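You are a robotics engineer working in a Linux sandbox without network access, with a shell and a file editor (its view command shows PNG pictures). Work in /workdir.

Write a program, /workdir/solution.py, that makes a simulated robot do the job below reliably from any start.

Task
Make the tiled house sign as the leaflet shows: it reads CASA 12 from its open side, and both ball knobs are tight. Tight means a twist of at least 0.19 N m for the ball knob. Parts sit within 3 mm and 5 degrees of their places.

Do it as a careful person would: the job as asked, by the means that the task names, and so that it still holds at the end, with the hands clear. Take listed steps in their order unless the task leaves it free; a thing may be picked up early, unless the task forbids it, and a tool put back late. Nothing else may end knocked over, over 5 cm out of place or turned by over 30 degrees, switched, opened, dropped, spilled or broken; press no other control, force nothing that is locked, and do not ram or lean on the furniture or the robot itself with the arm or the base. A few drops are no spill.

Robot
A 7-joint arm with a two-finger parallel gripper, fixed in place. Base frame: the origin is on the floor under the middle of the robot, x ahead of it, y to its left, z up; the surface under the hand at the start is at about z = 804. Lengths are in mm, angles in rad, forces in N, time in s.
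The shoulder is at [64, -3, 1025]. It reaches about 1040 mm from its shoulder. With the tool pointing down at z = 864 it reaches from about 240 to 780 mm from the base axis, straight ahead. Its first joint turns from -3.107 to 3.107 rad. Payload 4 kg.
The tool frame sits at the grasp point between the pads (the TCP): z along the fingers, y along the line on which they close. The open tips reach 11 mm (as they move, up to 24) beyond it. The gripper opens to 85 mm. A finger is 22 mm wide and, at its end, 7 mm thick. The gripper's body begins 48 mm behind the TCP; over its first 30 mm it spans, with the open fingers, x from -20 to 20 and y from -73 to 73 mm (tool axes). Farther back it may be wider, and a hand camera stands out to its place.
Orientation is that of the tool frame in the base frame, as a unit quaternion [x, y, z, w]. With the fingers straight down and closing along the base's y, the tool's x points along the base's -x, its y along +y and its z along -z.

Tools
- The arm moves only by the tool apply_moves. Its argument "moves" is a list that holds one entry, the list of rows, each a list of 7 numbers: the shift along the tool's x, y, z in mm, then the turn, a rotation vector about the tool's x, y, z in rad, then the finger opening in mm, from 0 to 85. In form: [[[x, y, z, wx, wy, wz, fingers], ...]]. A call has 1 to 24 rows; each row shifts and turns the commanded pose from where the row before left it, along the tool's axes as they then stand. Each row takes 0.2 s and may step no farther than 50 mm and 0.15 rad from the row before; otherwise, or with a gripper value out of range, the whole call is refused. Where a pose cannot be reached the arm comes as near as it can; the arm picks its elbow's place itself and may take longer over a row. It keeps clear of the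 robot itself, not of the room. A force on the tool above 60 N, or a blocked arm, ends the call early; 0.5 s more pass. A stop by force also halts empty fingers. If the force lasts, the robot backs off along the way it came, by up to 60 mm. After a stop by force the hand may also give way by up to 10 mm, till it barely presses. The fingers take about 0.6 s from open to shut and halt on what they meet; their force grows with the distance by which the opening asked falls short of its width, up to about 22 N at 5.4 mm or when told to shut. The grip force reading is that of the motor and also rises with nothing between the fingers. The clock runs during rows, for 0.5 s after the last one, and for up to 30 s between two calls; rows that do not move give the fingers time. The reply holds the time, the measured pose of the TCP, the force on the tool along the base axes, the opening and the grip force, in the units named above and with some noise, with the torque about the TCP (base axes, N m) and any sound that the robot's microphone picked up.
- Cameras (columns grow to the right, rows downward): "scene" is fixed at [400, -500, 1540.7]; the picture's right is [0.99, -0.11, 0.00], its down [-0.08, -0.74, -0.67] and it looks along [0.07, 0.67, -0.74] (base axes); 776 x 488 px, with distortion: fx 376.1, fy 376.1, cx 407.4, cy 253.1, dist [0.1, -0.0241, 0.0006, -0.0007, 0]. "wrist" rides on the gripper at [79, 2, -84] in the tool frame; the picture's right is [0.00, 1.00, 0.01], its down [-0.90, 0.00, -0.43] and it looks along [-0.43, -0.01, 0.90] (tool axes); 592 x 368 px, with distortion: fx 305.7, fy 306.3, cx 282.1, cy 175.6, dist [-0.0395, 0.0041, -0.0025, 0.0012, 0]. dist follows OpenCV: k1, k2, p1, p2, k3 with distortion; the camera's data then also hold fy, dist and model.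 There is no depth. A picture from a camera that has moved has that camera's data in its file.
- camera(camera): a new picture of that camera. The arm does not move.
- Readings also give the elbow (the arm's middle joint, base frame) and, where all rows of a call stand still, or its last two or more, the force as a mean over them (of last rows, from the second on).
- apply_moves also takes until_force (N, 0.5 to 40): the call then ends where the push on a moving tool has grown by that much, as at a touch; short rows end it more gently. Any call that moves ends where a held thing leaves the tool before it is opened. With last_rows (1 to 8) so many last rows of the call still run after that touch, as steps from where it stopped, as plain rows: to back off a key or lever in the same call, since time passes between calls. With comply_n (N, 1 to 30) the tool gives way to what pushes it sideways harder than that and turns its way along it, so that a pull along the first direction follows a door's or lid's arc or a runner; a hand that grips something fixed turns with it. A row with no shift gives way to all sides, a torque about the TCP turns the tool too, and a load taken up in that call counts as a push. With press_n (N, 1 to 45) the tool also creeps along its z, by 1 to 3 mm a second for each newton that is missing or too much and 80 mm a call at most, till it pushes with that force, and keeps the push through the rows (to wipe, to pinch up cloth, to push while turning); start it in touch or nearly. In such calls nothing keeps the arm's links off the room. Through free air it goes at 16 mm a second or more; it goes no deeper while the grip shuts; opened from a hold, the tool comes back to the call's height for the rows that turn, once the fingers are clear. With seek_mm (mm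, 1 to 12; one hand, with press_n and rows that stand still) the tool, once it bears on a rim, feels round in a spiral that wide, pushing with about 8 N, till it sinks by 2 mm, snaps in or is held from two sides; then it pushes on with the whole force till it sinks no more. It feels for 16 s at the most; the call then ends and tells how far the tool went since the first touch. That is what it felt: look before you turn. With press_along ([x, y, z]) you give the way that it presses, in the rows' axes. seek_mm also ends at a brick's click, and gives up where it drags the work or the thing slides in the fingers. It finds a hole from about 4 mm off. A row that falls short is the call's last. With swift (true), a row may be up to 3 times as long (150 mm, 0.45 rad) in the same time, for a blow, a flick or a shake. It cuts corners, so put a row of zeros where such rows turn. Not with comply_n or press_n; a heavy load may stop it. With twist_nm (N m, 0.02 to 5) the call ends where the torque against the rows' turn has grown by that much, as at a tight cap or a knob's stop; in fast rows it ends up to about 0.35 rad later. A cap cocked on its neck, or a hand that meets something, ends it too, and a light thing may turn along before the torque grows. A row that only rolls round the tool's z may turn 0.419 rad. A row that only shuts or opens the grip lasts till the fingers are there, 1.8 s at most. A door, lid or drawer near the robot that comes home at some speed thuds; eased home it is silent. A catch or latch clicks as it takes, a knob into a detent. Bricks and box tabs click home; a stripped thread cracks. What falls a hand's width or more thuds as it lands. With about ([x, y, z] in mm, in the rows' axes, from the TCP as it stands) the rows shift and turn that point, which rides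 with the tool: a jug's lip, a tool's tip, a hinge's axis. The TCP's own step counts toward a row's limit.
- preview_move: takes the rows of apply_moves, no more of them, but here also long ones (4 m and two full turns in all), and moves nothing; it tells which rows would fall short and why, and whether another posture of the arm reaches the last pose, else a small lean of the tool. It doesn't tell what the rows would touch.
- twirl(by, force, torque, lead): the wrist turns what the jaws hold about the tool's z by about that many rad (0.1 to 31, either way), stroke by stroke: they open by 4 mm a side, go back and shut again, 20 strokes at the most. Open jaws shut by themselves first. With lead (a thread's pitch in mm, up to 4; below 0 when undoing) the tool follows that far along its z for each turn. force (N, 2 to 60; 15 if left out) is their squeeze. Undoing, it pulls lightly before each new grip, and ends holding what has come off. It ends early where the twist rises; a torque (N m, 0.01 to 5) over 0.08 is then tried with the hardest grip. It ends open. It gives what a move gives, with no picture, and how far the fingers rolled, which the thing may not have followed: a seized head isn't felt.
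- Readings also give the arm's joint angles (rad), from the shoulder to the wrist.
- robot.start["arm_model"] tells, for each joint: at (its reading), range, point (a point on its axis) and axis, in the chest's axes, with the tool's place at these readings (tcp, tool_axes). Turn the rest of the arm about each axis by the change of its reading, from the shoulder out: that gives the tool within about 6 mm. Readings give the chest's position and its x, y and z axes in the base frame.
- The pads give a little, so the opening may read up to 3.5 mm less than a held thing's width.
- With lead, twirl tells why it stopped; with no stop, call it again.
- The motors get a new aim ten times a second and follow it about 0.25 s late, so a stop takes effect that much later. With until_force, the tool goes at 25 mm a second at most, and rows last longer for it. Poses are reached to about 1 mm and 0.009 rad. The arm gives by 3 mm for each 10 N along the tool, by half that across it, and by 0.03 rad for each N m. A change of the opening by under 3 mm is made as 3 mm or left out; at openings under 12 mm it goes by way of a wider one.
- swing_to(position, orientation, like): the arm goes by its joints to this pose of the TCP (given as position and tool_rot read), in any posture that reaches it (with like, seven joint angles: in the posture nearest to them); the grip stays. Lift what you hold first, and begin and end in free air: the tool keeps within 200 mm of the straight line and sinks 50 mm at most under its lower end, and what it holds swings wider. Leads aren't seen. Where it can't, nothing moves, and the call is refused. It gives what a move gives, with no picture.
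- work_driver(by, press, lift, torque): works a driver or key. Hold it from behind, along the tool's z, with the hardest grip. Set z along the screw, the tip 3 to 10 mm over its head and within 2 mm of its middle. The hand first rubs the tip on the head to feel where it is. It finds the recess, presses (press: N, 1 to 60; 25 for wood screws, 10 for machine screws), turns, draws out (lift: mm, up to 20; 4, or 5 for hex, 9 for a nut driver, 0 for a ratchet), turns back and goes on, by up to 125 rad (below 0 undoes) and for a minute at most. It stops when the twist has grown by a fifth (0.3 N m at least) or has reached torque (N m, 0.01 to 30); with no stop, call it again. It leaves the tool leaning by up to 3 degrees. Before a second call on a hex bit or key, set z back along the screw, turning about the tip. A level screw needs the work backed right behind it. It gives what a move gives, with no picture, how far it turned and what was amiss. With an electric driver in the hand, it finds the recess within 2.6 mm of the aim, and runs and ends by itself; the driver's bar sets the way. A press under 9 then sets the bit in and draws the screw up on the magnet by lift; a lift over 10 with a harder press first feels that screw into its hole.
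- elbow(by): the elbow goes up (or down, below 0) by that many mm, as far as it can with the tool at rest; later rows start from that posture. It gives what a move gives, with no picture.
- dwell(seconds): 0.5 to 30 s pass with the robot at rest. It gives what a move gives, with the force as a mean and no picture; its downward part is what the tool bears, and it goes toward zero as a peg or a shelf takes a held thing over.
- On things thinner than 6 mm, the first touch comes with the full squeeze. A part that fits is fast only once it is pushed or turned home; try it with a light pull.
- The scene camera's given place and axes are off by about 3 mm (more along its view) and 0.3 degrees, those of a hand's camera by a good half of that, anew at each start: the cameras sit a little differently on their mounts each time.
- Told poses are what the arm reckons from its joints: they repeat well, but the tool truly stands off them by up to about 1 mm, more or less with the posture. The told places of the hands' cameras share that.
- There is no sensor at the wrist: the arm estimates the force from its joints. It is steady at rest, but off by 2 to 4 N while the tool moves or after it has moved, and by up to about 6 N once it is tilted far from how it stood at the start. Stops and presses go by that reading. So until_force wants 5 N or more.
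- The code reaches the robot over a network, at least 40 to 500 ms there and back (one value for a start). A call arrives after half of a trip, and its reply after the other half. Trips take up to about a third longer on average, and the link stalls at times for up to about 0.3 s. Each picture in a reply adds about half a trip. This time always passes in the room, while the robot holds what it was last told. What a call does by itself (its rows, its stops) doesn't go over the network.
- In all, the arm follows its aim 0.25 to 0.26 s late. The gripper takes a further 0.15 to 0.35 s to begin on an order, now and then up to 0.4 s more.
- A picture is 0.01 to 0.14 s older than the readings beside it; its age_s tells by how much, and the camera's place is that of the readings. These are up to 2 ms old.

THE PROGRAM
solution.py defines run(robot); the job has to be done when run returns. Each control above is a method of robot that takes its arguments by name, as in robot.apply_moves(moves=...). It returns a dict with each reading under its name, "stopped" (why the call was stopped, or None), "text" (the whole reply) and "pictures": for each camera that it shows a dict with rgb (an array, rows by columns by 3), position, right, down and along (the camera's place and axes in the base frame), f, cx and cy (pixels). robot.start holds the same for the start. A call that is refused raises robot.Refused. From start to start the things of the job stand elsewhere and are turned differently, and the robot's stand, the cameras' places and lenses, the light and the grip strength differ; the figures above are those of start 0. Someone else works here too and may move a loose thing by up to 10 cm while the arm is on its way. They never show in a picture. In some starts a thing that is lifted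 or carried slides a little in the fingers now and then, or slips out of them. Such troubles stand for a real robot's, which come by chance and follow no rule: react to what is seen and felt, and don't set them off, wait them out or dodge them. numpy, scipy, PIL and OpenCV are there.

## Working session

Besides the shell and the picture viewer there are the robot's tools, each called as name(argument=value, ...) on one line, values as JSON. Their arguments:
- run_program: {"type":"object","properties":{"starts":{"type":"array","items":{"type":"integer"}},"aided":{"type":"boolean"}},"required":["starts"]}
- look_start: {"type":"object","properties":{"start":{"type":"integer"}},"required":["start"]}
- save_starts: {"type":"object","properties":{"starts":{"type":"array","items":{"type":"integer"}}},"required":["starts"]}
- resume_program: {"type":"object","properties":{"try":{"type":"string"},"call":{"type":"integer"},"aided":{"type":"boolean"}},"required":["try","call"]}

Start 0 reads:
time_s: 0.0
position: [321.9, 328.5, 1074.1]
tool_rot: [0.0, 1.0, 0.0, 0.0]
wrist_force: [0.0, 0.0, 0.0]
moment: [0.0, 0.0, 0.0]
finger_gap: 85.2
grip_force: 0.0
joint angles: [0.878, 0.264, -0.023, 1.459, 0.007, 1.419, 2.241]
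elbow: [134.1, 81.1, 1431.1]
chest position: [-0.1, -0.0, 1024.9]
chest axes: [[1.0, 0.0001, 0.0], [-0.0001, 1.0, 0.0], [0.0, 0.0, 1.0]]
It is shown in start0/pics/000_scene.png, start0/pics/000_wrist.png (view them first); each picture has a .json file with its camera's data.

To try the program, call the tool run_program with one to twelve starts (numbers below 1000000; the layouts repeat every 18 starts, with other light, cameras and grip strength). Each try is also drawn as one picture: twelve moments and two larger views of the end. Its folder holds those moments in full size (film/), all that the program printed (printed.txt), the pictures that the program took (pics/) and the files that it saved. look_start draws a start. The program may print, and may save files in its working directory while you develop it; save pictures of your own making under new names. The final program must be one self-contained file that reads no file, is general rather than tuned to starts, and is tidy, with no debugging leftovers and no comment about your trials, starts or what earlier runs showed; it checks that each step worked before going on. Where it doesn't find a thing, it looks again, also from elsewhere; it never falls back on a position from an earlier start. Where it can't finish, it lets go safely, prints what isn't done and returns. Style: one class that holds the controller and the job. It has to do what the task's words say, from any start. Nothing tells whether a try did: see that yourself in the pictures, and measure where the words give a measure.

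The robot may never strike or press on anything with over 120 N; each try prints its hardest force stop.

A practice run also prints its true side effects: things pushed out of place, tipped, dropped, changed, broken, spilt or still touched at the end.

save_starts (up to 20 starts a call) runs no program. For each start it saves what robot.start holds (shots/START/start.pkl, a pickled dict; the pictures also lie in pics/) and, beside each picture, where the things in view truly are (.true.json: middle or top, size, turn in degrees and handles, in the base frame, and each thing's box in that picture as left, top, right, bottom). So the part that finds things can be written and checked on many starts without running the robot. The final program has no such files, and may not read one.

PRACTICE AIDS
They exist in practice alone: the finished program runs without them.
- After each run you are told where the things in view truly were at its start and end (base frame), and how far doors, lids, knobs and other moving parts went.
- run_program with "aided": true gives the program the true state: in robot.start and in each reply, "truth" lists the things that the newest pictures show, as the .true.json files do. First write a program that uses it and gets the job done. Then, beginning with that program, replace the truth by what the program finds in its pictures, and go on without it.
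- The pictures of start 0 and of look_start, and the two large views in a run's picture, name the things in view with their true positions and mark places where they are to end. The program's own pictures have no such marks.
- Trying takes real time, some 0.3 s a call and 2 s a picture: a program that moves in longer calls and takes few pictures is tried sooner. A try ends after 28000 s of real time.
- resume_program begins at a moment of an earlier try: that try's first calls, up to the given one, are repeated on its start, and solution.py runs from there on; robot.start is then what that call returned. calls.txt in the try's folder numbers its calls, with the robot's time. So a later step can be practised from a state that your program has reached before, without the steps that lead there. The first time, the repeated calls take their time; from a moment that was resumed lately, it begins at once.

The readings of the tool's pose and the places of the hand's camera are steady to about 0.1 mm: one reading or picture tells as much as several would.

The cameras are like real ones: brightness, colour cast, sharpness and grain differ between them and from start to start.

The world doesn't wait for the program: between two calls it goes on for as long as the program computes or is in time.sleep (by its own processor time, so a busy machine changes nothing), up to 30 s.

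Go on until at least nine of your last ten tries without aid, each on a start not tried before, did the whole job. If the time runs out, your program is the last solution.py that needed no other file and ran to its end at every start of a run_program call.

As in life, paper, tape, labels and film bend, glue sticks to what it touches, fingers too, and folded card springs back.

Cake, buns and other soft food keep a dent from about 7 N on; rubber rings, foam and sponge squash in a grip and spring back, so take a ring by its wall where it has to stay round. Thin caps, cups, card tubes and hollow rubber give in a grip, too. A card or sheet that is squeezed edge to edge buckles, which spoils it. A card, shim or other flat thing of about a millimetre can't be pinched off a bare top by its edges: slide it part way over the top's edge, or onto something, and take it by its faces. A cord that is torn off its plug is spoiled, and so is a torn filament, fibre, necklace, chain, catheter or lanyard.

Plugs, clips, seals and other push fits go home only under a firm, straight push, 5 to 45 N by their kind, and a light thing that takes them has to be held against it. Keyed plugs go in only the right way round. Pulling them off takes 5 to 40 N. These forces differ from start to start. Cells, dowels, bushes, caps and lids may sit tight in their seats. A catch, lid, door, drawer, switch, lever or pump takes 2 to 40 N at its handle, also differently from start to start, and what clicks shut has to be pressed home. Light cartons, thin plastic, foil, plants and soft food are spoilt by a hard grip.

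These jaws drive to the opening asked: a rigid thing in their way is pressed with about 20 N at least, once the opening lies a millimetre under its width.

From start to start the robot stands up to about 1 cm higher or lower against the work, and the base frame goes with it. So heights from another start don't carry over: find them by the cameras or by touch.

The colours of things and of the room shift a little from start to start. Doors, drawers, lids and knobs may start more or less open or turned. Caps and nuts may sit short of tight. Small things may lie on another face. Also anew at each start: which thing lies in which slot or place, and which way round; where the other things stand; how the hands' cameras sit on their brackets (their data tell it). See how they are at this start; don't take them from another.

```bash
cd /workdir; ls -laR . | head -50; cat start0/pics/*.json
```

```text
.:
total 16
drwxr-xr-x  4 agent agent 4096 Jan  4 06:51 .
drwxr-xr-x 22 root  root  4096 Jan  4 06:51 ..
drwxr-xr-x  2 agent agent 4096 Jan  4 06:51 pics
drwxr-xr-x  3 agent agent 4096 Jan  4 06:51 start0

./pics:
total 8
drwxr-xr-x 2 agent agent 4096 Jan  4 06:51 .
drwxr-xr-x 4 agent agent 4096 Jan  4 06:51 ..

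./start0:
total 12
drwxr-xr-x 3 agent agent 4096 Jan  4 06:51 .
drwxr-xr-x 4 agent agent 4096 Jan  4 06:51 ..
drwxr-xr-x 2 agent agent 4096 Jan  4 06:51 pics

./start0/pics:
total 836
drwxr-xr-x 2 agent agent   4096 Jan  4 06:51 .
drwxr-xr-x 3 agent agent   4096 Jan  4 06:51 ..
-rw-r--r-- 1 agent agent    272 Jan  1  1970 000_scene.json
-rw-r--r-- 1 agent agent 557738 Jan  1  1970 000_scene.png
-rw-r--r-- 1 agent agent    273 Jan  1  1970 000_wrist.json
-rw-r--r-- 1 agent agent 275270 Jan  1  1970 000_wrist.png
{"position": [400.0, -500.0, 1540.7], "right": [0.994, -0.1098, 0.0], "down": [-0.0816, -0.7384, -0.6694], "along": [0.0735, 0.6654, -0.7429], "f": 376.1, "cx": 407.4, "cy": 253.1, "fy": 376.1, "dist": [0.1, -0.0241, 0.0006, -0.0007, 0], "model": "radial", "age_s": 0.017}{"position": [242.0, 331.5, 1157.5], "right": [0.0023, 1.0, -0.0107], "down": [0.9038, 0.0025, 0.4281], "along": [0.4281, -0.0107, -0.9037], "f": 305.7, "cx": 282.1, "cy": 175.6, "fy": 306.3, "dist": [-0.0395, 0.0041, -0.0025, 0.0012, 0], "model": "radial", "age_s": 0.036}
```

View /workdir/start0/pics/000_scene.png

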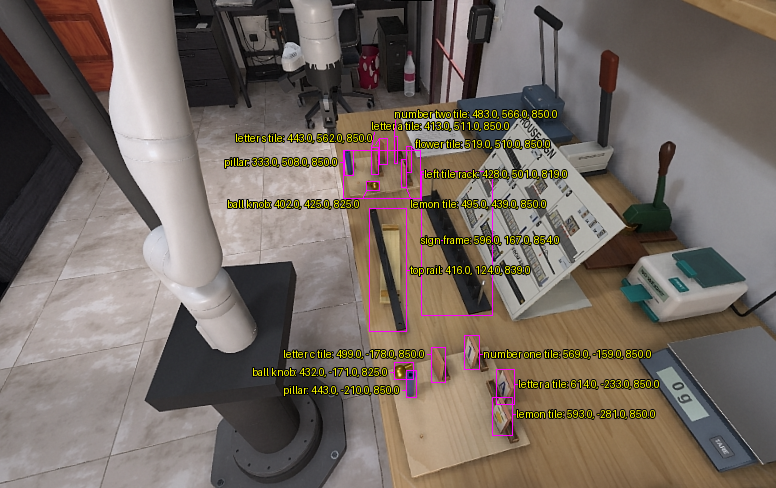

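View /workdir/start0/pics/000_wrist.png

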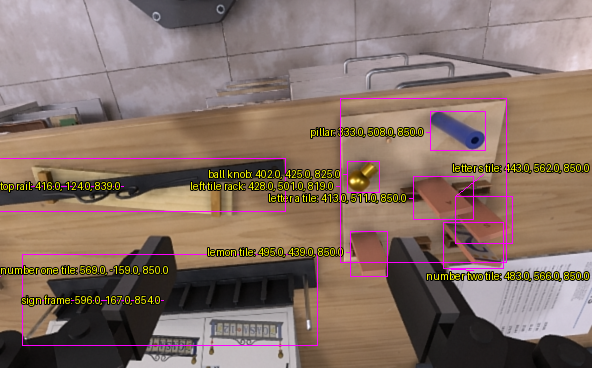

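save_starts(starts=[0,1,2,3,4,5,6,7,8,9,10,11,12,13,14,15,16,17])

```text
shots/0: start.pkl, pics/000_scene.true.json, pics/000_wrist.true.json
shots/1: start.pkl, pics/000_scene.true.json, pics/000_wrist.true.json
shots/2: start.pkl, pics/000_scene.true.json, pics/000_wrist.true.json
shots/3: start.pkl, pics/000_scene.true.json, pics/000_wrist.true.json
shots/4: start.pkl, pics/000_scene.true.json, pics/000_wrist.true.json
shots/5: start.pkl, pics/000_scene.true.json, pics/000_wrist.true.json
shots/6: start.pkl, pics/000_scene.true.json, pics/000_wrist.true.json
shots/7: start.pkl, pics/000_scene.true.json, pics/000_wrist.true.json
shots/8: start.pkl, pics/000_scene.true.json, pics/000_wrist.true.json
shots/9: start.pkl, pics/000_scene.true.json, pics/000_wrist.true.json
shots/10: start.pkl, pics/000_scene.true.json, pics/000_wrist.true.json
shots/11: start.pkl, pics/000_scene.true.json, pics/000_wrist.true.json
shots/12: start.pkl, pics/000_scene.true.json, pics/000_wrist.true.json
shots/13: start.pkl, pics/000_scene.true.json, pics/000_wrist.true.json
shots/14: start.pkl, pics/000_scene.true.json, pics/000_wrist.true.json
shots/15: start.pkl, pics/000_scene.true.json, pics/000_wrist.true.json
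shots/16: start.pkl, pics/000_scene.true.json, pics/000_wrist.true.json
shots/17: start.pkl, pics/000_scene.true.json, pics/000_wrist.true.json
```

```bash
cd /workdir; ls -R . | head -60; nproc; python3 -c "import cv2,scipy,numpy,sys;print(cv2.__version__,scipy.__version__,numpy.__version__,sys.version)"; pip list 2>/dev/null
```

```text
.:
pics
shots
start0

./pics:

./shots:
0
1
10
11
12
13
14
15
16
17
2
3
4
5
6
7
8
9

./shots/0:
pics
start.pkl

./shots/0/pics:
000_scene.json
000_scene.png
000_scene.true.json
000_wrist.json
000_wrist.png
000_wrist.true.json

./shots/1:
pics
start.pkl

./shots/1/pics:
000_scene.json
000_scene.png
000_scene.true.json
000_wrist.json
000_wrist.png
000_wrist.true.json

./shots/10:
pics
start.pkl

./shots/10/pics:
000_scene.json
000_scene.png
000_scene.true.json
000_wrist.json
2
4.12.0 1.16.1 2.3.5 3.13.15 (main, Aug  5 2026, 12:25:43) [GCC 15.3.0]
```

```bash
cd /workdir; cat shots/0/pics/000_scene.true.json; echo; cat shots/0/pics/000_wrist.true.json; echo; python3 -c "
import pickle
d=pickle.load(open('shots/0/start.pkl','rb'))
for k,v in d.items():
    if k=='pictures':
        for c,p in v.items(): print(c,{a:(b if a!='rgb' else b.shape) for a,b in p.items()})
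    else: print(k,v)
"
```

```text
{"time_s": 0.0, "things": [{"name": "sign frame", "centre": [596.0, 167.0, 854.0], "size": [424.0, 56.0, 100.0], "yaw": -83.0, "tilt": 0, "foot_top_z": [804.0, 904.0], "box": [421, 171, 492, 315]}, {"name": "letter s tile", "centre": [443.0, 562.0, 850.0], "size": [35.0, 7.0, 75.0], "yaw": 113.0, "tilt": 0, "foot_top_z": [812.0, 887.0], "box": [379, 138, 387, 164]}, {"name": "lemon tile", "centre": [593.0, -281.0, 850.0], "size": [35.0, 7.0, 75.0], "yaw": -80.0, "tilt": 0, "foot_top_z": [812.0, 887.0], "box": [492, 397, 512, 435]}, {"name": "number one tile", "centre": [569.0, -159.0, 850.0], "size": [35.0, 7.0, 75.0], "yaw": -80.0, "tilt": 0, "foot_top_z": [812.0, 887.0], "box": [464, 335, 479, 369]}, {"name": "letter a tile", "centre": [614.0, -233.0, 850.0], "size": [35.0, 7.0, 75.0], "yaw": -85.0, "tilt": 0, "foot_top_z": [812.0, 887.0], "box": [496, 369, 514, 404]}, {"name": "flower tile", "centre": [519.0, 510.0, 850.0], "size": [35.0, 7.0, 75.0], "yaw": -81.0, "tilt": 0, "foot_top_z": [812.0, 887.0], "box": [406, 146, 411, 172]}, {"name": "pillar", "centre": [333.0, 508.0, 850.0], "size": [18.0, 18.0, 76.0], "yaw": -15.0, "tilt": 0, "foot_top_z": [812.0, 889.0], "box": [344, 150, 353, 175]}, {"name": "letter a tile", "centre": [413.0, 511.0, 850.0], "size": [35.0, 7.0, 75.0], "yaw": 104.0, "tilt": 0, "foot_top_z": [812.0, 887.0], "box": [371, 147, 378, 174]}, {"name": "number two tile", "centre": [483.0, 566.0, 850.0], "size": [35.0, 7.0, 75.0], "yaw": -99.0, "tilt": 0, "foot_top_z": [812.0, 887.0], "box": [394, 136, 397, 163]}, {"name": "lemon tile", "centre": [495.0, 439.0, 850.0], "size": [35.0, 7.0, 75.0], "yaw": 96.0, "tilt": 0, "foot_top_z": [812.0, 887.0], "box": [401, 159, 406, 187]}, {"name": "letter c tile", "centre":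 [499.0, -178.0, 850.0], "size": [35.0, 7.0, 75.0], "yaw": 107.0, "tilt": 0, "foot_top_z": [812.0, 887.0], "box": [431, 347, 445, 382]}, {"name": "pillar", "centre": [443.0, -210.0, 850.0], "size": [18.0, 18.0, 76.0], "yaw": -154.0, "tilt": 0, "foot_top_z": [812.0, 889.0], "box": [406, 370, 416, 397]}, {"name": "top rail", "centre": [416.0, 124.0, 839.0], "size": [416.0, 20.0, 42.0], "yaw": 96.0, "tilt": 3, "foot_top_z": [808.0, 869.0], "box": [369, 208, 406, 331]}, {"name": "ball knob", "centre": [402.0, 425.0, 825.0], "size": [26.0, 26.0, 38.0], "yaw": 51.0, "tilt": 90, "foot_top_z": [809.0, 841.0], "box": [366, 181, 379, 190]}, {"name": "ball knob", "centre": [432.0, -171.0, 825.0], "size": [26.0, 26.0, 38.0], "yaw": -72.0, "tilt": 90, "foot_top_z": [809.0, 841.0], "box": [394, 362, 413, 379]}, {"name": "left tile rack", "centre": [428.0, 501.0, 819.0], "size": [190.0, 215.0, 30.0], "yaw": -84.0, "tilt": 0, "foot_top_z": [804.0, 834.0], "box": [343, 150, 420, 198]}]}
{"time_s": 0.0, "things": [{"name": "sign frame", "centre": [596.0, 167.0, 854.0], "size": [424.0, 56.0, 100.0], "yaw": -83.0, "tilt": 0, "foot_top_z": [804.0, 904.0], "box": [22, 254, 317, 345]}, {"name": "letter s tile", "centre": [443.0, 562.0, 850.0], "size": [35.0, 7.0, 75.0], "yaw": 113.0, "tilt": 0, "foot_top_z": [812.0, 887.0], "box": [455, 196, 512, 243]}, {"name": "lemon tile", "centre": [593.0, -281.0, 850.0], "size": [35.0, 7.0, 75.0], "yaw": -80.0, "tilt": 0, "foot_top_z": [812.0, 887.0]}, {"name": "number one tile", "centre": [569.0, -159.0, 850.0], "size": [35.0, 7.0, 75.0], "yaw": -80.0, "tilt": 0, "foot_top_z": [812.0, 887.0], "box": [-30, 266, -18, 278]}, {"name": "letter a tile", "centre": [614.0, -233.0, 850.0], "size": [35.0, 7.0, 75.0], "yaw": -85.0, "tilt": 0, "foot_top_z": [812.0,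 887.0]}, {"name": "flower tile", "centre": [519.0, 510.0, 850.0], "size": [35.0, 7.0, 75.0], "yaw": -81.0, "tilt": 0, "foot_top_z": [812.0, 887.0]}, {"name": "pillar", "centre": [333.0, 508.0, 850.0], "size": [18.0, 18.0, 76.0], "yaw": -15.0, "tilt": 0, "foot_top_z": [812.0, 889.0], "box": [430, 111, 485, 150]}, {"name": "letter a tile", "centre": [413.0, 511.0, 850.0], "size": [35.0, 7.0, 75.0], "yaw": 104.0, "tilt": 0, "foot_top_z": [812.0, 887.0], "box": [413, 176, 473, 219]}, {"name": "number two tile", "centre": [483.0, 566.0, 850.0], "size": [35.0, 7.0, 75.0], "yaw": -99.0, "tilt": 0, "foot_top_z": [812.0, 887.0], "box": [443, 222, 503, 268]}, {"name": "lemon tile", "centre": [495.0, 439.0, 850.0], "size": [35.0, 7.0, 75.0], "yaw": 96.0, "tilt": 0, "foot_top_z": [812.0, 887.0], "box": [350, 231, 387, 276]}, {"name": "letter c tile", "centre": [499.0, -178.0, 850.0], "size": [35.0, 7.0, 75.0], "yaw": 107.0, "tilt": 0, "foot_top_z": [812.0, 887.0]}, {"name": "pillar", "centre": [443.0, -210.0, 850.0], "size": [18.0, 18.0, 76.0], "yaw": -154.0, "tilt": 0, "foot_top_z": [812.0, 889.0]}, {"name": "top rail", "centre": [416.0, 124.0, 839.0], "size": [416.0, 20.0, 42.0], "yaw": 96.0, "tilt": 3, "foot_top_z": [808.0, 869.0], "box": [-31, 158, 285, 211]}, {"name": "ball knob", "centre": [402.0, 425.0, 825.0], "size": [26.0, 26.0, 38.0], "yaw": 51.0, "tilt": 90, "foot_top_z": [809.0, 841.0], "box": [347, 161, 379, 192]}, {"name": "ball knob", "centre": [432.0, -171.0, 825.0], "size": [26.0, 26.0, 38.0], "yaw": -72.0, "tilt": 90, "foot_top_z": [809.0, 841.0]}, {"name": "left tile rack", "centre": [428.0, 501.0, 819.0], "size": [190.0, 215.0, 30.0], "yaw": -84.0, "tilt": 0, "foot_top_z": [804.0, 834.0], "box": [340, 98, 506, 262]}]}
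stopped None
text time_s: 0.0
position: [321.9, 328.5, 1074.1]
tool_rot: [0.0, 1.0, 0.0, 0.0]
wrist_force: [0.0, 0.0, 0.0]
moment: [0.0, 0.0, 0.0]
finger_gap: 85.2
grip_force: 0.0
joint angles: [0.878, 0.264, -0.023, 1.459, 0.007, 1.419, 2.241]
elbow: [134.1, 81.1, 1431.1]
chest position: [-0.1, -0.0, 1024.9]
chest axes: [[1.0, 0.0001, 0.0], [-0.0001, 1.0, 0.0], [0.0, 0.0, 1.0]]
time_s 0.0
position [321.9, 328.5, 1074.1]
tool_rot [0.0, 1.0, 0.0, 0.0]
wrist_force [0.0, 0.0, 0.0]
moment [0.0, 0.0, 0.0]
finger_gap 85.2
grip_force 0.0
joint angles [0.878, 0.264, -0.023, 1.459, 0.007, 1.419, 2.241]
elbow [134.1, 81.1, 1431.1]
chest position [-0.1, -0.0, 1024.9]
chest axes [[1.0, 0.0001, 0.0], [-0.0001, 1.0, 0.0], [0.0, 0.0, 1.0]]
scene {'position': array([ 400. , -500. , 1540.7]), 'right': array([ 0.994 , -0.1098,  0.    ]), 'down': array([-0.0816, -0.7384, -0.6694]), 'along': array([ 0.0735,  0.6654, -0.7429]), 'f': 376.1, 'cx': 407.4, 'cy': 253.1, 'fy': 376.1, 'dist': array([ 0.1   , -0.0241,  0.0006, -0.0007,  0.    ]), 'model': 'radial', 'age_s': 0.017, 'rgb': (488, 776, 3)}
wrist {'position': array([ 242. ,  331.5, 1157.5]), 'right': array([ 0.0023,  1.    , -0.0107]), 'down': array([0.9038, 0.0025, 0.4281]), 'along': array([ 0.4281, -0.0107, -0.9037]), 'f': 305.7, 'cx': 282.1, 'cy': 175.6, 'fy': 306.3, 'dist': array([-0.0395,  0.0041, -0.0025,  0.0012,  0.    ]), 'model': 'radial', 'age_s': 0.036, 'rgb': (368, 592, 3)}
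arm_model {'at': [0.87773, 0.2632, -0.02304, 1.45944, 0.00611, 1.4186, 2.24065], 'range': [[-3.05433, 3.05433], [-2.19911, 2.19911], [-3.05433, 3.05433], [0.03491, 2.53073], [-3.05433, 3.05433], [-2.04204, 2.04204], [-3.05433, 3.05433]], 'point': [[60.0, 0.0, -128.4], [64.1, -3.4, 0.0], [104.0, 34.6, 203.1], [134.0, 80.7, 406.3], [257.0, 246.1, 374.8], [321.8, 328.3, 358.8], [321.7, 328.5, 191.3]], 'axis': [[0.0, 0.0, 1.0], [-0.7693, 0.6389, 0.0], [-0.1663, -0.2002, -0.9655], [-0.7832, 0.6217, 0.006], [-0.6138, -0.7748, 0.1513], [-0.7838, 0.621, -0.0001], [-0.0003, -0.0002, 1.0]], 'slides': [False, False, False, False, False, False, False], 'tcp': [321.8, 328.5, 49.3], 'tool_axes': [[-1.0, 0.0001, -0.0003], [0.0001, 1.0, 0.0002], [0.0003, 0.0002, -1.0]]}
```

View /workdir/shots/0/pics/000_scene.png

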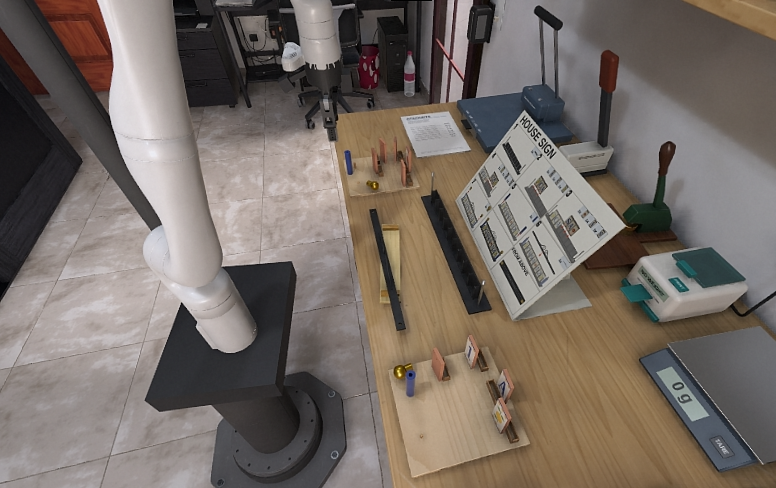

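look_start(start=1)

```text
time_s: 0.0
position: [383.4, 253.0, 1099.5]
tool_rot: [0.001, 1.0, 0.0, 0.0]
wrist_force: [0.0, 0.0, 0.0]
moment: [0.0, 0.0, 0.0]
finger_gap: 85.3
grip_force: 0.1
joint angles: [0.408, 0.255, -0.339, 1.408, 0.084, 1.494, 2.396]
elbow: [156.9, 36.1, 1433.1]
chest position: [0.0, -0.2, 1025.1]
chest axes: [[1.0, 0.0, 0.0], [0.0, 1.0, 0.0], [0.0, 0.0, 1.0]]
pictures: runs/002_start1/pics/000_scene.png, runs/002_start1/pics/000_wrist.png
```

```bash
cd /workdir; mkdir -p tmp; python3 -c "
import cv2,numpy as np
for k in range(2):
    ims=[cv2.imread(f'shots/{i}/pics/000_scene.png') for i in range(1+k*6,7+k*6)]
    ims=[cv2.resize(i,(776,488)) for i in ims]
    cv2.imwrite(f'tmp/m{k}.png',np.vstack([np.hstack(ims[0:2]),np.hstack(ims[2:4]),np.hstack(ims[4:6])]))
import json,pickle
for i in range(18):
    d=pickle.load(open(f'shots/{i}/start.pkl','rb'))
    print('==',i,d['position'],d['tool_rot'],d['pictures']['scene']['position'],d['pictures']['scene']['f'],d['pictures']['scene']['rgb'].shape,d['pictures']['wrist']['f'],d['pictures']['wrist']['rgb'].shape)
    t=json.load(open(f'shots/{i}/pics/000_scene.true.json'))['things']
    print('; '.join(f\"{x['name'].replace(' tile','').replace('letter ','').replace('number ','')} {[int(v) for v in x['centre']]} {int(x['yaw'])}\" for x in t if i<4 or x['name'] in('sign frame','top rail','left tile rack','right tile rack','ball knob','pillar')))
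"
```

```text
== 0 [321.9, 328.5, 1074.1] [0.0, 1.0, 0.0, 0.0] [ 400.  -500.  1540.7] 376.1 (488, 776, 3) 305.7 (368, 592, 3)
sign frame [596, 167, 854] -83; s [443, 562, 850] 113; lemon [593, -281, 850] -80; one [569, -159, 850] -80; a [614, -233, 850] -85; flower [519, 510, 850] -81; pillar [333, 508, 850] -15; a [413, 511, 850] 104; two [483, 566, 850] -99; lemon [495, 439, 850] 96; c [499, -178, 850] 107; pillar [443, -210, 850] -154; top rail [416, 124, 839] 96; ball knob [402, 425, 825] 51; ball knob [432, -171, 825] -72; left rack [428, 501, 819] -84
== 1 [383.4, 253.0, 1099.5] [0.001, 1.0, 0.0, 0.0] [ 220.  -650.  1385.3] 290.1 (488, 776, 3) 255.3 (368, 592, 3)
sign frame [662, 38, 859] -97; s [589, 355, 854] -74; lemon [596, -287, 854] 109; one [494, -269, 854] 117; a [680, 369, 854] -73; flower [580, -241, 854] -76; pillar [486, 357, 855] 160; a [645, -354, 854] -76; two [684, 313, 854] 107; lemon [583, 416, 854] 105; c [648, 440, 854] -73; pillar [443, -319, 855] 93; top rail [520, -14, 843] -120; ball knob [645, 285, 829] 54; ball knob [563, -322, 829] -170; left rack [589, 355, 824] -74
== 2 [359.6, 110.4, 1153.1] [0.0, 1.0, 0.0, 0.0] [ 220.   650.  1375.3] 287.4 (488, 776, 3) 285.5 (368, 592, 3)
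sign frame [654, 73, 849] 85; s [618, 373, 844] 87; lemon [533, -231, 844] -81; one [634, -181, 844] -97; a [630, -255, 844] -82; flower [525, 422, 844] 94; pillar [471, 506, 845] 5; a [530, 507, 844] 91; two [626, 505, 844] 87; lemon [624, -310, 844] 84; c [602, 426, 844] -114; pillar [454, -253, 845] -131; top rail [463, 86, 838] 98; ball knob [534, 343, 813] -157; ball knob [407, -288, 811] 153; rail rest [454, 93, 808] -87
== 3 [430.8, 160.5, 1108.2] [0.0, 1.0, 0.0, 0.0] [ 220.   650.  1375.7] 306.9 (488, 776, 3) 252.4 (368, 592, 3)
sign frame [533, 135, 849] -83; s [532, -290, 845] -84; lemon [393, 448, 845] 79; one [503, -148, 845] 84; a [466, 447, 845] -85; flower [422, 526, 845] -84; pillar [331, 481, 845] 38; a [416, -169, 845] -86; two [500, 533, 845] -92; lemon [460, 399, 845] 72; c [511, -248, 845] -95; pillar [362, -187, 845] 108; top rail [374, 110, 838] -93; ball knob [295, 369, 814] -108; ball knob [449, -301, 820] 96; rail rest [379, 125, 808] -86
== 4 [358.3, -114.1, 1149.1] [0.0, 1.0, 0.0, -0.001] [  50.   650.  1538.3] 420.1 (488, 776, 3) 307.1 (368, 592, 3)
sign frame [600, 156, 852] -84; pillar [403, 475, 848] -101; pillar [408, -199, 848] -134; top rail [460, 129, 836] -91; ball knob [406, 372, 822] 59; ball knob [446, -287, 822] -179; right rack [509, -195, 817] -74
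== 5 [189.2, 324.9, 1124.7] [0.0, 1.0, 0.0, 0.0] [ 400.   650.  1370.3] 282.0 (488, 776, 3) 257.7 (368, 592, 3)
sign frame [656, 0, 844] -89; pillar [475, 417, 840] 15; pillar [478, -259, 840] -128; top rail [460, 21, 815] -80; ball knob [453, 334, 814] 1; ball knob [567, -452, 806] -97
== 6 [429.0, 165.4, 1128.1] [0.0, 1.0, 0.0, 0.0] [ 220. -500. 1383.] 318.1 (488, 776, 3) 283.5 (368, 592, 3)
sign frame [701, 59, 856] -87; pillar [472, 459, 853] -147; pillar [520, -261, 853] -77; top rail [585, 72, 844] -84; ball knob [524, 269, 818] 143; ball knob [738, -180, 819] 152
== 7 [344.2, 152.7, 1143.6] [0.001, 1.0, 0.0, 0.0] [  50.  -500.  1374.3] 328.1 (488, 776, 3) 259.1 (368, 592, 3)
sign frame [622, -11, 848] -89; pillar [406, 357, 844] -117; pillar [447, -302, 844] 5; top rail [423, -14, 837] 100; ball knob [446, 243, 818] -45; ball knob [439, -428, 818] -159
== 8 [446.9, -108.6, 1057.0] [0.0, 1.0, -0.001, 0.001] [  50.   500.  1381.4] 334.0 (488, 776, 3) 273.9 (368, 592, 3)
sign frame [592, -49, 855] -99; pillar [437, 345, 851] -83; pillar [396, -330, 851] 9; top rail [445, -16, 838] -109; ball knob [580, 267, 825] -14; ball knob [452, -460, 825] -18
== 9 [250.1, 385.7, 1081.9] [-0.001, 1.0, 0.001, 0.0] [ 400.  -500.  1384.3] 393.2 (488, 776, 3) 254.6 (368, 592, 3)
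sign frame [605, 122, 858] -83; pillar [363, 444, 854] -161; pillar [480, -162, 854] 174; top rail [466, 106, 843] 108; ball knob [517, 593, 822] 176; ball knob [443, -190, 822] -116; left rack [466, 455, 823] -69
== 10 [265.8, 266.6, 1126.3] [0.0, 1.0, 0.0, 0.001] [  50.  -500.  1540.6] 381.7 (488, 776, 3) 282.5 (368, 592, 3)
sign frame [522, 114, 854] -86; pillar [311, 508, 850] 69; pillar [337, -195, 850] -35; top rail [371, 77, 843] -88; ball knob [443, 503, 825] -33; ball knob [354, -314, 825] 157
== 11 [461.5, -287.4, 1090.0] [-0.001, 1.0, -0.001, 0.0] [ 220.   500.  1527.1] 313.8 (488, 776, 3) 280.7 (368, 592, 3)
sign frame [556, -3, 840] -97; pillar [370, 356, 837] -133; pillar [347, -334, 837] -46; top rail [413, -4, 829] -74; ball knob [378, 253, 811] 56; ball knob [450, -440, 811] -5; right rack [437, -357, 805] -87
== 12 [460.0, -2.6, 1061.9] [0.0, 1.0, 0.0, 0.0] [ 220.   500.  1386.5] 276.5 (488, 776, 3) 287.9 (368, 592, 3)
sign frame [516, -104, 860] -96; pillar [385, 320, 856] -176; pillar [320, -355, 856] -44; top rail [383, -91, 849] -96; ball knob [332, 369, 822] 148; ball knob [426, -410, 830] -140
== 13 [181.6, 329.5, 1110.5] [0.0, 1.0, 0.0, 0.0] [ 400.  -650.  1545.2] 282.6 (488, 776, 3) 258.9 (368, 592, 3)
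sign frame [584, 81, 859] -80; pillar [375, 416, 855] -122; pillar [442, -271, 855] -127; top rail [374, 55, 819] -89; ball knob [375, 468, 829] -130; ball knob [555, -327, 829] 46; left rack [430, 391, 824] -84
== 14 [435.2, -148.1, 1131.3] [0.0, 1.0, 0.0, 0.001] [  50.  -650.  1530.6] 294.6 (488, 776, 3) 246.8 (368, 592, 3)
sign frame [532, -64, 844] -91; pillar [347, 358, 840] -135; pillar [345, -359, 840] -83; top rail [370, -66, 833] 95; ball knob [467, 228, 807] 127; ball knob [352, -485, 815] 79
== 15 [325.4, 305.6, 1083.6] [0.0, 1.0, 0.0, 0.0] [ 400.  -650.  1366.6] 390.1 (488, 776, 3) 281.8 (368, 592, 3)
sign frame [543, 83, 840] -88; pillar [411, 484, 836] 168; pillar [370, -250, 836] -29; top rail [407, 59, 829] 79; ball knob [352, 322, 803] 39; ball knob [478, -173, 811] 52; left rack [457, 431, 805] -102
== 16 [342.8, 307.1, 1060.0] [0.001, 1.0, 0.0, 0.0] [ 220.  -500.  1531.5] 309.2 (488, 776, 3) 275.1 (368, 592, 3)
sign frame [662, -21, 845] -91; pillar [502, 379, 841] 126; pillar [435, -335, 841] -5; top rail [496, -7, 834] 78; ball knob [589, 285, 815] -156; ball knob [553, -422, 815] 172; left rack [602, 354, 810] -83
== 17 [276.5, -255.8, 1118.8] [0.0, 1.0, 0.0, 0.001] [ 400. -500. 1386.] 355.4 (488, 776, 3) 277.7 (368, 592, 3)
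sign frame [607, 53, 859] -97; pillar [461, 451, 856] 27; pillar [416, -257, 856] -30; top rail [441, 89, 838] 103; ball knob [517, 397, 830] 142; ball knob [594, -336, 821] -61; right rack [471, -304, 824] -106
```

View /workdir/tmp/m0.png

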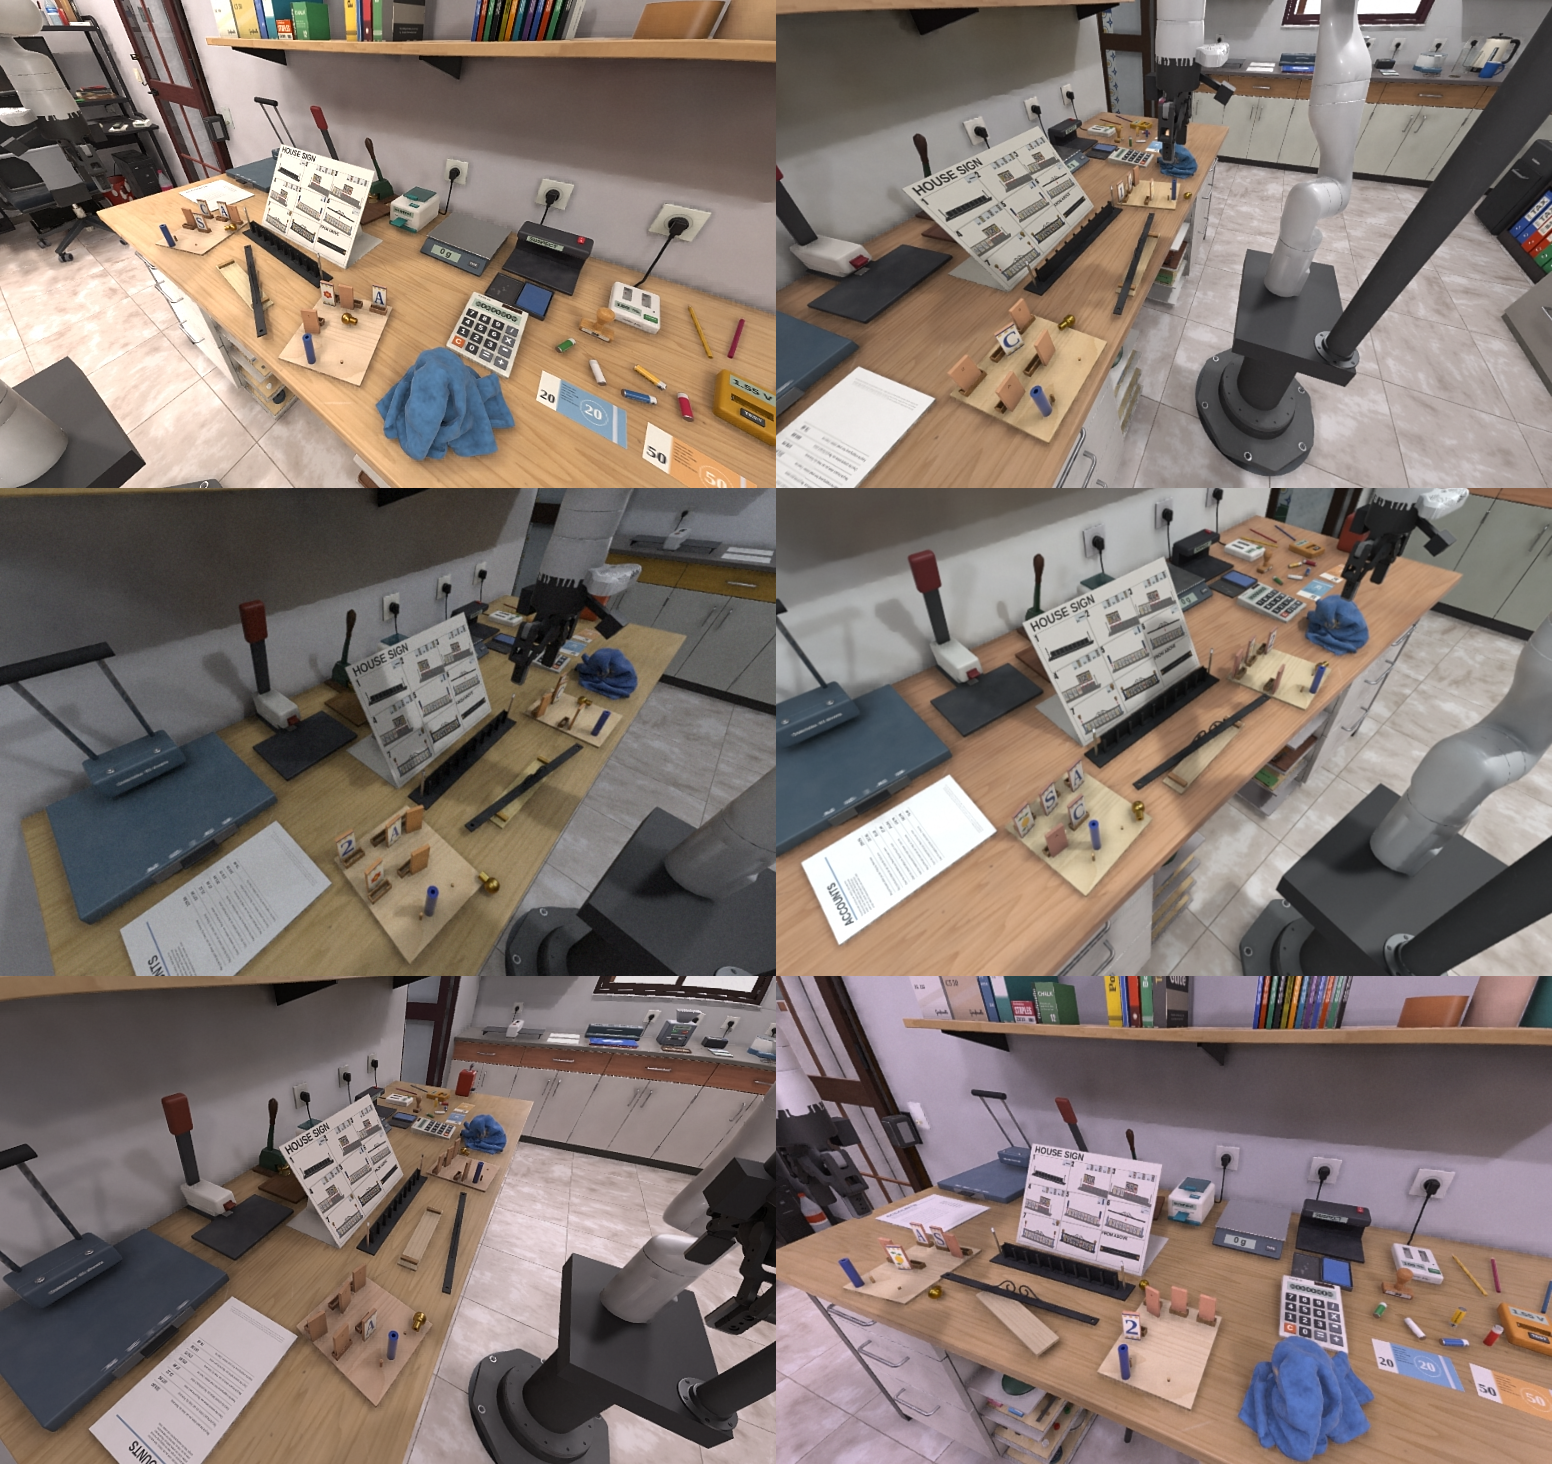

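```bash
cd /workdir; cat > base.py <<'EOF'
import numpy as np, pickle, time
from scipy.spatial.transform import Rotation as Rot
def unit(v):
    v=np.asarray(v,float); return v/np.linalg.norm(v)
def down(yaw=0.,pitch=0.,roll=0.):
    # yaw: heading of the camera's view; pitch>0 raises the fingers toward the heading
    return Rot.from_euler('z',yaw,degrees=True).as_matrix()@Rot.from_euler('y',-pitch,degrees=True).as_matrix()@np.diag([-1.,1,-1])@Rot.from_euler('z',roll,degrees=True).as_matrix()
class Arm:
    def __init__(s,robot):
        s.r=robot; s.take(robot.start); s.cp=s.p.copy(); s.cR=s.R.copy(); s.shots={}
        w=robot.start['pictures'].get('wrist') or robot.camera(camera='wrist')['pictures']['wrist']
        s.cam_t=s.R.T@(w['position']-s.p); s.cam_a=s.R.T@w['along']
    def take(s,o):
        s.o=o; s.p=np.array(o['position']); s.R=Rot.from_quat(o['tool_rot']).as_matrix(); s.gap=o['finger_gap']; s.F=np.array(o['wrist_force'])
        if not hasattr(s,'g'): s.g=min(85,s.gap)
        return o
    def go(s,p=None,R=None,g=None,step=45,turn=.14,hold=0,**kw):
        p=s.cp if p is None else np.array(p,float); R=s.cR if R is None else R
        if g is not None: s.g=g
        rv=Rot.from_matrix(s.cR.T@R).as_rotvec()
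        n=int(max(1,np.ceil(np.linalg.norm(p-s.cp)/step),np.ceil(np.linalg.norm(rv)/turn)))
        d=(p-s.cp)/n; dR=Rot.from_rotvec(rv/n).as_matrix(); Rk=s.cR; rows=[]
        for k in range(n):
            rows.append([*map(float,Rk.T@d),*map(float,rv/n),float(s.g)]); Rk=Rk@dR
        rows+=[[0,0,0,0,0,0,float(s.g)]]*hold
        for k in range(0,len(rows),24):
            o=s.take(s.r.apply_moves(moves=[rows[k:k+24]],**kw))
            if o['stopped']:
                print('STOP',o['stopped']); s.cp=s.p.copy(); s.cR=s.R.copy(); return o
        s.cp=p; s.cR=R
        print('t',o['time_s'],'err',np.round(s.p-p,1),np.round(Rot.from_matrix(R.T@s.R).as_rotvec(),3),'F',s.F,'gap',s.gap,'q',o['joint angles'],list(o['pictures']))
        return o
    def look(s,name,target,dist,yaw,pitch,roll=0):
        R=down(yaw,pitch,roll)
        p=np.array(target)-dist*(R@s.cam_a)-R@s.cam_t
        print(name,np.round(p))
        o=s.go(p,R)
        return s.snap(name)
    def snap(s,name,cam='wrist'):
        o=s.r.camera(camera=cam); s.shots[name]=o
        return o
    def save(s):
        pickle.dump(s.shots,open('shots.pkl','wb'))
EOF
cat base.py > solution.py; cat >> solution.py <<'EOF'
def run(robot):
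    a=Arm(robot)
    print([m for m in dir(robot) if not m.startswith('_')])
    o=a.look('leaf',[720,180,930],300,7,30)
    print(o['text'],o.keys())
    print(a.o['text'])
    a.look('leaf1',[730,270,970],190,7,30)
    a.look('leaf2',[750,100,970],190,7,30)
    a.look('leaf3',[700,100,890],190,7,20)
    a.look('leaf4',[680,260,890],190,7,20)
    a.save()
EOF
```

```text
(no output)
```

run_program(starts=[0], aided=true)

```text
start 0: the program ran to its end; ended at 10 s after 10 calls; force stops 0; side effects: none; picture: runs/003_start0/film.png
truly, at the start (base frame, mm): sign frame middle [596.0, 167.0, 854.0], turned -83.0 degrees; letter s tile middle [443.0, 562.0, 850.0], turned 113.0 degrees; lemon tile middle [593.0, -281.0, 850.0], turned -80.0 degrees; number one tile middle [569.0, -159.0, 850.0], turned -80.0 degrees; letter a tile middle [614.0, -233.0, 850.0], turned -85.0 degrees; flower tile middle [519.0, 510.0, 850.0], turned -81.0 degrees; pillar middle [333.0, 508.0, 850.0], turned -15.0 degrees; letter a tile middle [413.0, 511.0, 850.0], turned 104.0 degrees; number two tile middle [483.0, 566.0, 850.0], turned -99.0 degrees; lemon tile middle [495.0, 439.0, 850.0], turned 96.0 degrees; letter c tile middle [499.0, -178.0, 850.0], turned 107.0 degrees; pillar middle [443.0, -210.0, 850.0], turned -154.0 degrees; top rail middle [416.0, 124.0, 839.0], turned 96.0 degrees; ball knob middle [402.0, 425.0, 825.0], turned 51.0 degrees; ball knob middle [432.0, -171.0, 825.0], turned -72.0 degrees; left tile rack middle [428.0, 501.0, 819.0], turned -84.0 degrees
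truly, at the end (base frame, mm): sign frame middle [596.0, 167.0, 854.0], turned -83.0 degrees; letter s tile middle [443.0, 562.0, 850.0], turned 113.0 degrees; lemon tile middle [593.0, -281.0, 850.0], turned -80.0 degrees; number one tile middle [569.0, -159.0, 850.0], turned -80.0 degrees; letter a tile middle [614.0, -233.0, 850.0], turned -85.0 degrees; flower tile middle [519.0, 510.0, 850.0], turned -81.0 degrees; pillar middle [333.0, 508.0, 850.0], turned -15.0 degrees; letter a tile middle [413.0, 511.0, 850.0], turned 104.0 degrees; number two tile middle [483.0, 566.0, 850.0], turned -99.0 degrees; lemon tile middle [495.0, 439.0, 850.0], turned 96.0 degrees; letter c tile middle [499.0, -178.0, 850.0], turned 107.0 degrees; pillar middle [443.0, -210.0, 850.0], turned -154.0 degrees; top rail middle [416.0, 124.0, 839.0], turned 96.0 degrees; ball knob middle [402.0, 425.0, 825.0], turned 51.0 degrees; ball knob middle [432.0, -171.0, 825.0], turned -72.0 degrees; sign leaflet middle [759.0, 146.0, 937.0], turned -84.0 degrees
['Refused', 'start']
leaf [ 585.  164. 1068.]
t 2.1 err [ 0.7 -0.9  0. ] [-0.001  0.003 -0.002] F [ 0.4  0.9 -1.5] gap 85.2 q [0.469, 0.239, 0.136, 1.644, 0.113, 0.754, 2.857] []
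taken dict_keys(['stopped', 'text', 'taken', 'truth', 'pictures'])
time_s: 2.1
position: [585.8, 162.7, 1068.3]
tool_rot: [-0.06, 0.965, 0.016, 0.257]
wrist_force: [0.4, 0.9, -1.5]
moment: [-0.2, -0.16, -0.17]
finger_gap: 85.2
grip_force: 0.0
joint angles: [0.469, 0.239, 0.136, 1.644, 0.113, 0.754, 2.857]
elbow: [152.0, 41.0, 1433.0]
joints allow a turn about the tool's z of: [6.283, -0.349]
chest position: [-0.1, -0.0, 1024.9]
chest axes: [[1.0, -0.0001, 0.0], [0.0001, 1.0, 0.0], [0.0, 0.0, 1.0]]
leaf1 [ 685.  264. 1046.]
t 4.4 err [-0.4 -1.2  1.4] [-0.002  0.     0.002] F [ 1.3 -0.2 -0.7] gap 85.2 q [0.536, 0.557, 0.113, 1.229, 0.136, 0.866, 2.745] []
leaf2 [ 705.   94. 1046.]
t 6.7 err [-0.2  1.4  0.1] [-0.002  0.     0.002] F [ 0.7  1.6 -0.8] gap 85.2 q [0.014, 0.494, -0.222, 1.356, 0.19, 0.785, 2.981] []
leaf3 [669.  95. 972.]
t 8.8 err [-0.3  0.1  0.5] [-0.     0.001  0.002] F [-1.   2.5 -0.9] gap 85.2 q [-0.012, 0.571, -0.284, 1.405, 0.239, 0.846, 2.932] []
leaf4 [649. 255. 972.]
t 10.3 err [ 0.3  0.  -0.9] [0.003 0.003 0.002] F [0.  2.  0.4] gap 85.2 q [0.33, 0.639, -0.243, 1.279, 0.34, 0.935, 2.597] []
```

```bash
cd /workdir; ls -R runs/003_start0; cat runs/003_start0/calls.txt | cut -c1-200; cat > mont.py <<'EOF'
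import sys,cv2,numpy as np,glob
def mont(ims,cols,out,scale=1):
    ims=[cv2.resize(i,None,fx=scale,fy=scale,interpolation=cv2.INTER_CUBIC if scale>=1 else cv2.INTER_AREA) for i in ims]
    h=max(i.shape[0] for i in ims);w=max(i.shape[1] for i in ims)
    rows=(len(ims)+cols-1)//cols
    M=np.zeros((rows*h,cols*w,3),np.uint8)
    for k,i in enumerate(ims):
        if i.ndim==2: i=np.dstack([i]*3)
        M[k//cols*h:k//cols*h+i.shape[0],k%cols*w:k%cols*w+i.shape[1]]=i
    cv2.imwrite(out,M)
if __name__=='__main__':
    mont([cv2.imread(f) for f in sys.argv[3:]],int(sys.argv[1]),'tmp/m.png',float(sys.argv[2]))
EOF
python3 mont.py 1 2.5 $(ls runs/003_start0/pics/*wrist.png | sed -n 2p)
```

```text
runs/003_start0:
calls.txt
film
film.png
pics
printed.txt
shots.pkl
solution.py

runs/003_start0/film:
00_0s.png
01_0s.png
02_0s.png
03_7s.png
04_7s.png
05_7s.png
06_7s.png
07_7s.png
08_7s.png
09_10s.png
10_10s.png
11_10s.png

runs/003_start0/pics:
000_scene.json
000_scene.png
000_wrist.json
000_wrist.png
002_wrist.json
002_wrist.png
004_wrist.json
004_wrist.png
007_wrist.json
007_wrist.png
009_wrist.json
009_wrist.png
011_wrist.json
011_wrist.png
1 2.1 s apply_moves
2 2.2 s camera
3 4.4 s apply_moves
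4 4.4 s camera
5 6.7 s apply_moves
6 6.8 s camera
7 8.8 s apply_moves
8 8.9 s camera
9 10.3 s apply_moves
10 10.4 s camera
```

View /workdir/tmp/m.png

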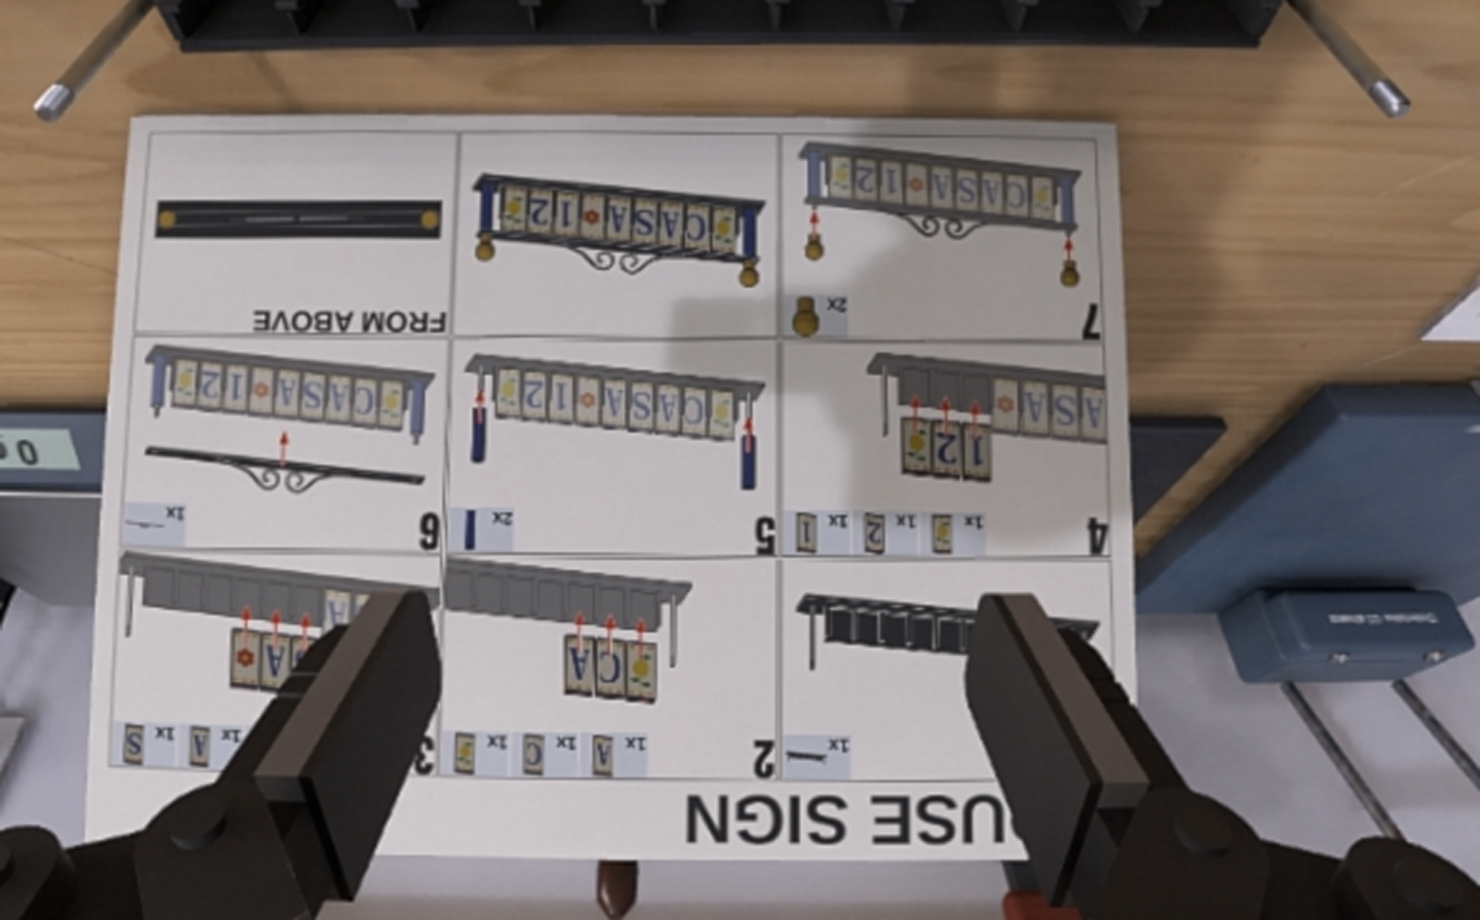

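```bash
cd /workdir; python3 -c "
from mont import *
fs=sorted(glob.glob('runs/003_start0/pics/*wrist.png'))[2:]
mont([cv2.imread(f)[::-1,::-1] for f in fs],2,'tmp/m.png',1.4)"
cat base.py > solution.py; cat >> solution.py <<'EOF'
def run(robot):
    a=Arm(robot)
    a.look('f0',[596,167,830],330,7,0)
    a.look('f1',[596,167,830],200,7,25)
    a.look('f2',[596,167,830],190,7,-25)
    a.look('f3',[578,320,850],200,7,-25)
    a.look('f4',[578,320,850],200,7,25)
    a.look('f5',[578,320,850],200,-60,10)
    a.look('r0',[416,124,839],250,7,0)
    a.look('r1',[400,300,830],200,7,-20)
    a.look('k0',[402,425,825],200,40,0)
    a.look('k1',[428,501,840],280,7,15)
    a.look('k2',[428,501,840],280,90,0)
    a.look('k3',[428,501,840],280,180,10)
    a.save()
EOF
```

```text
(no output)
```

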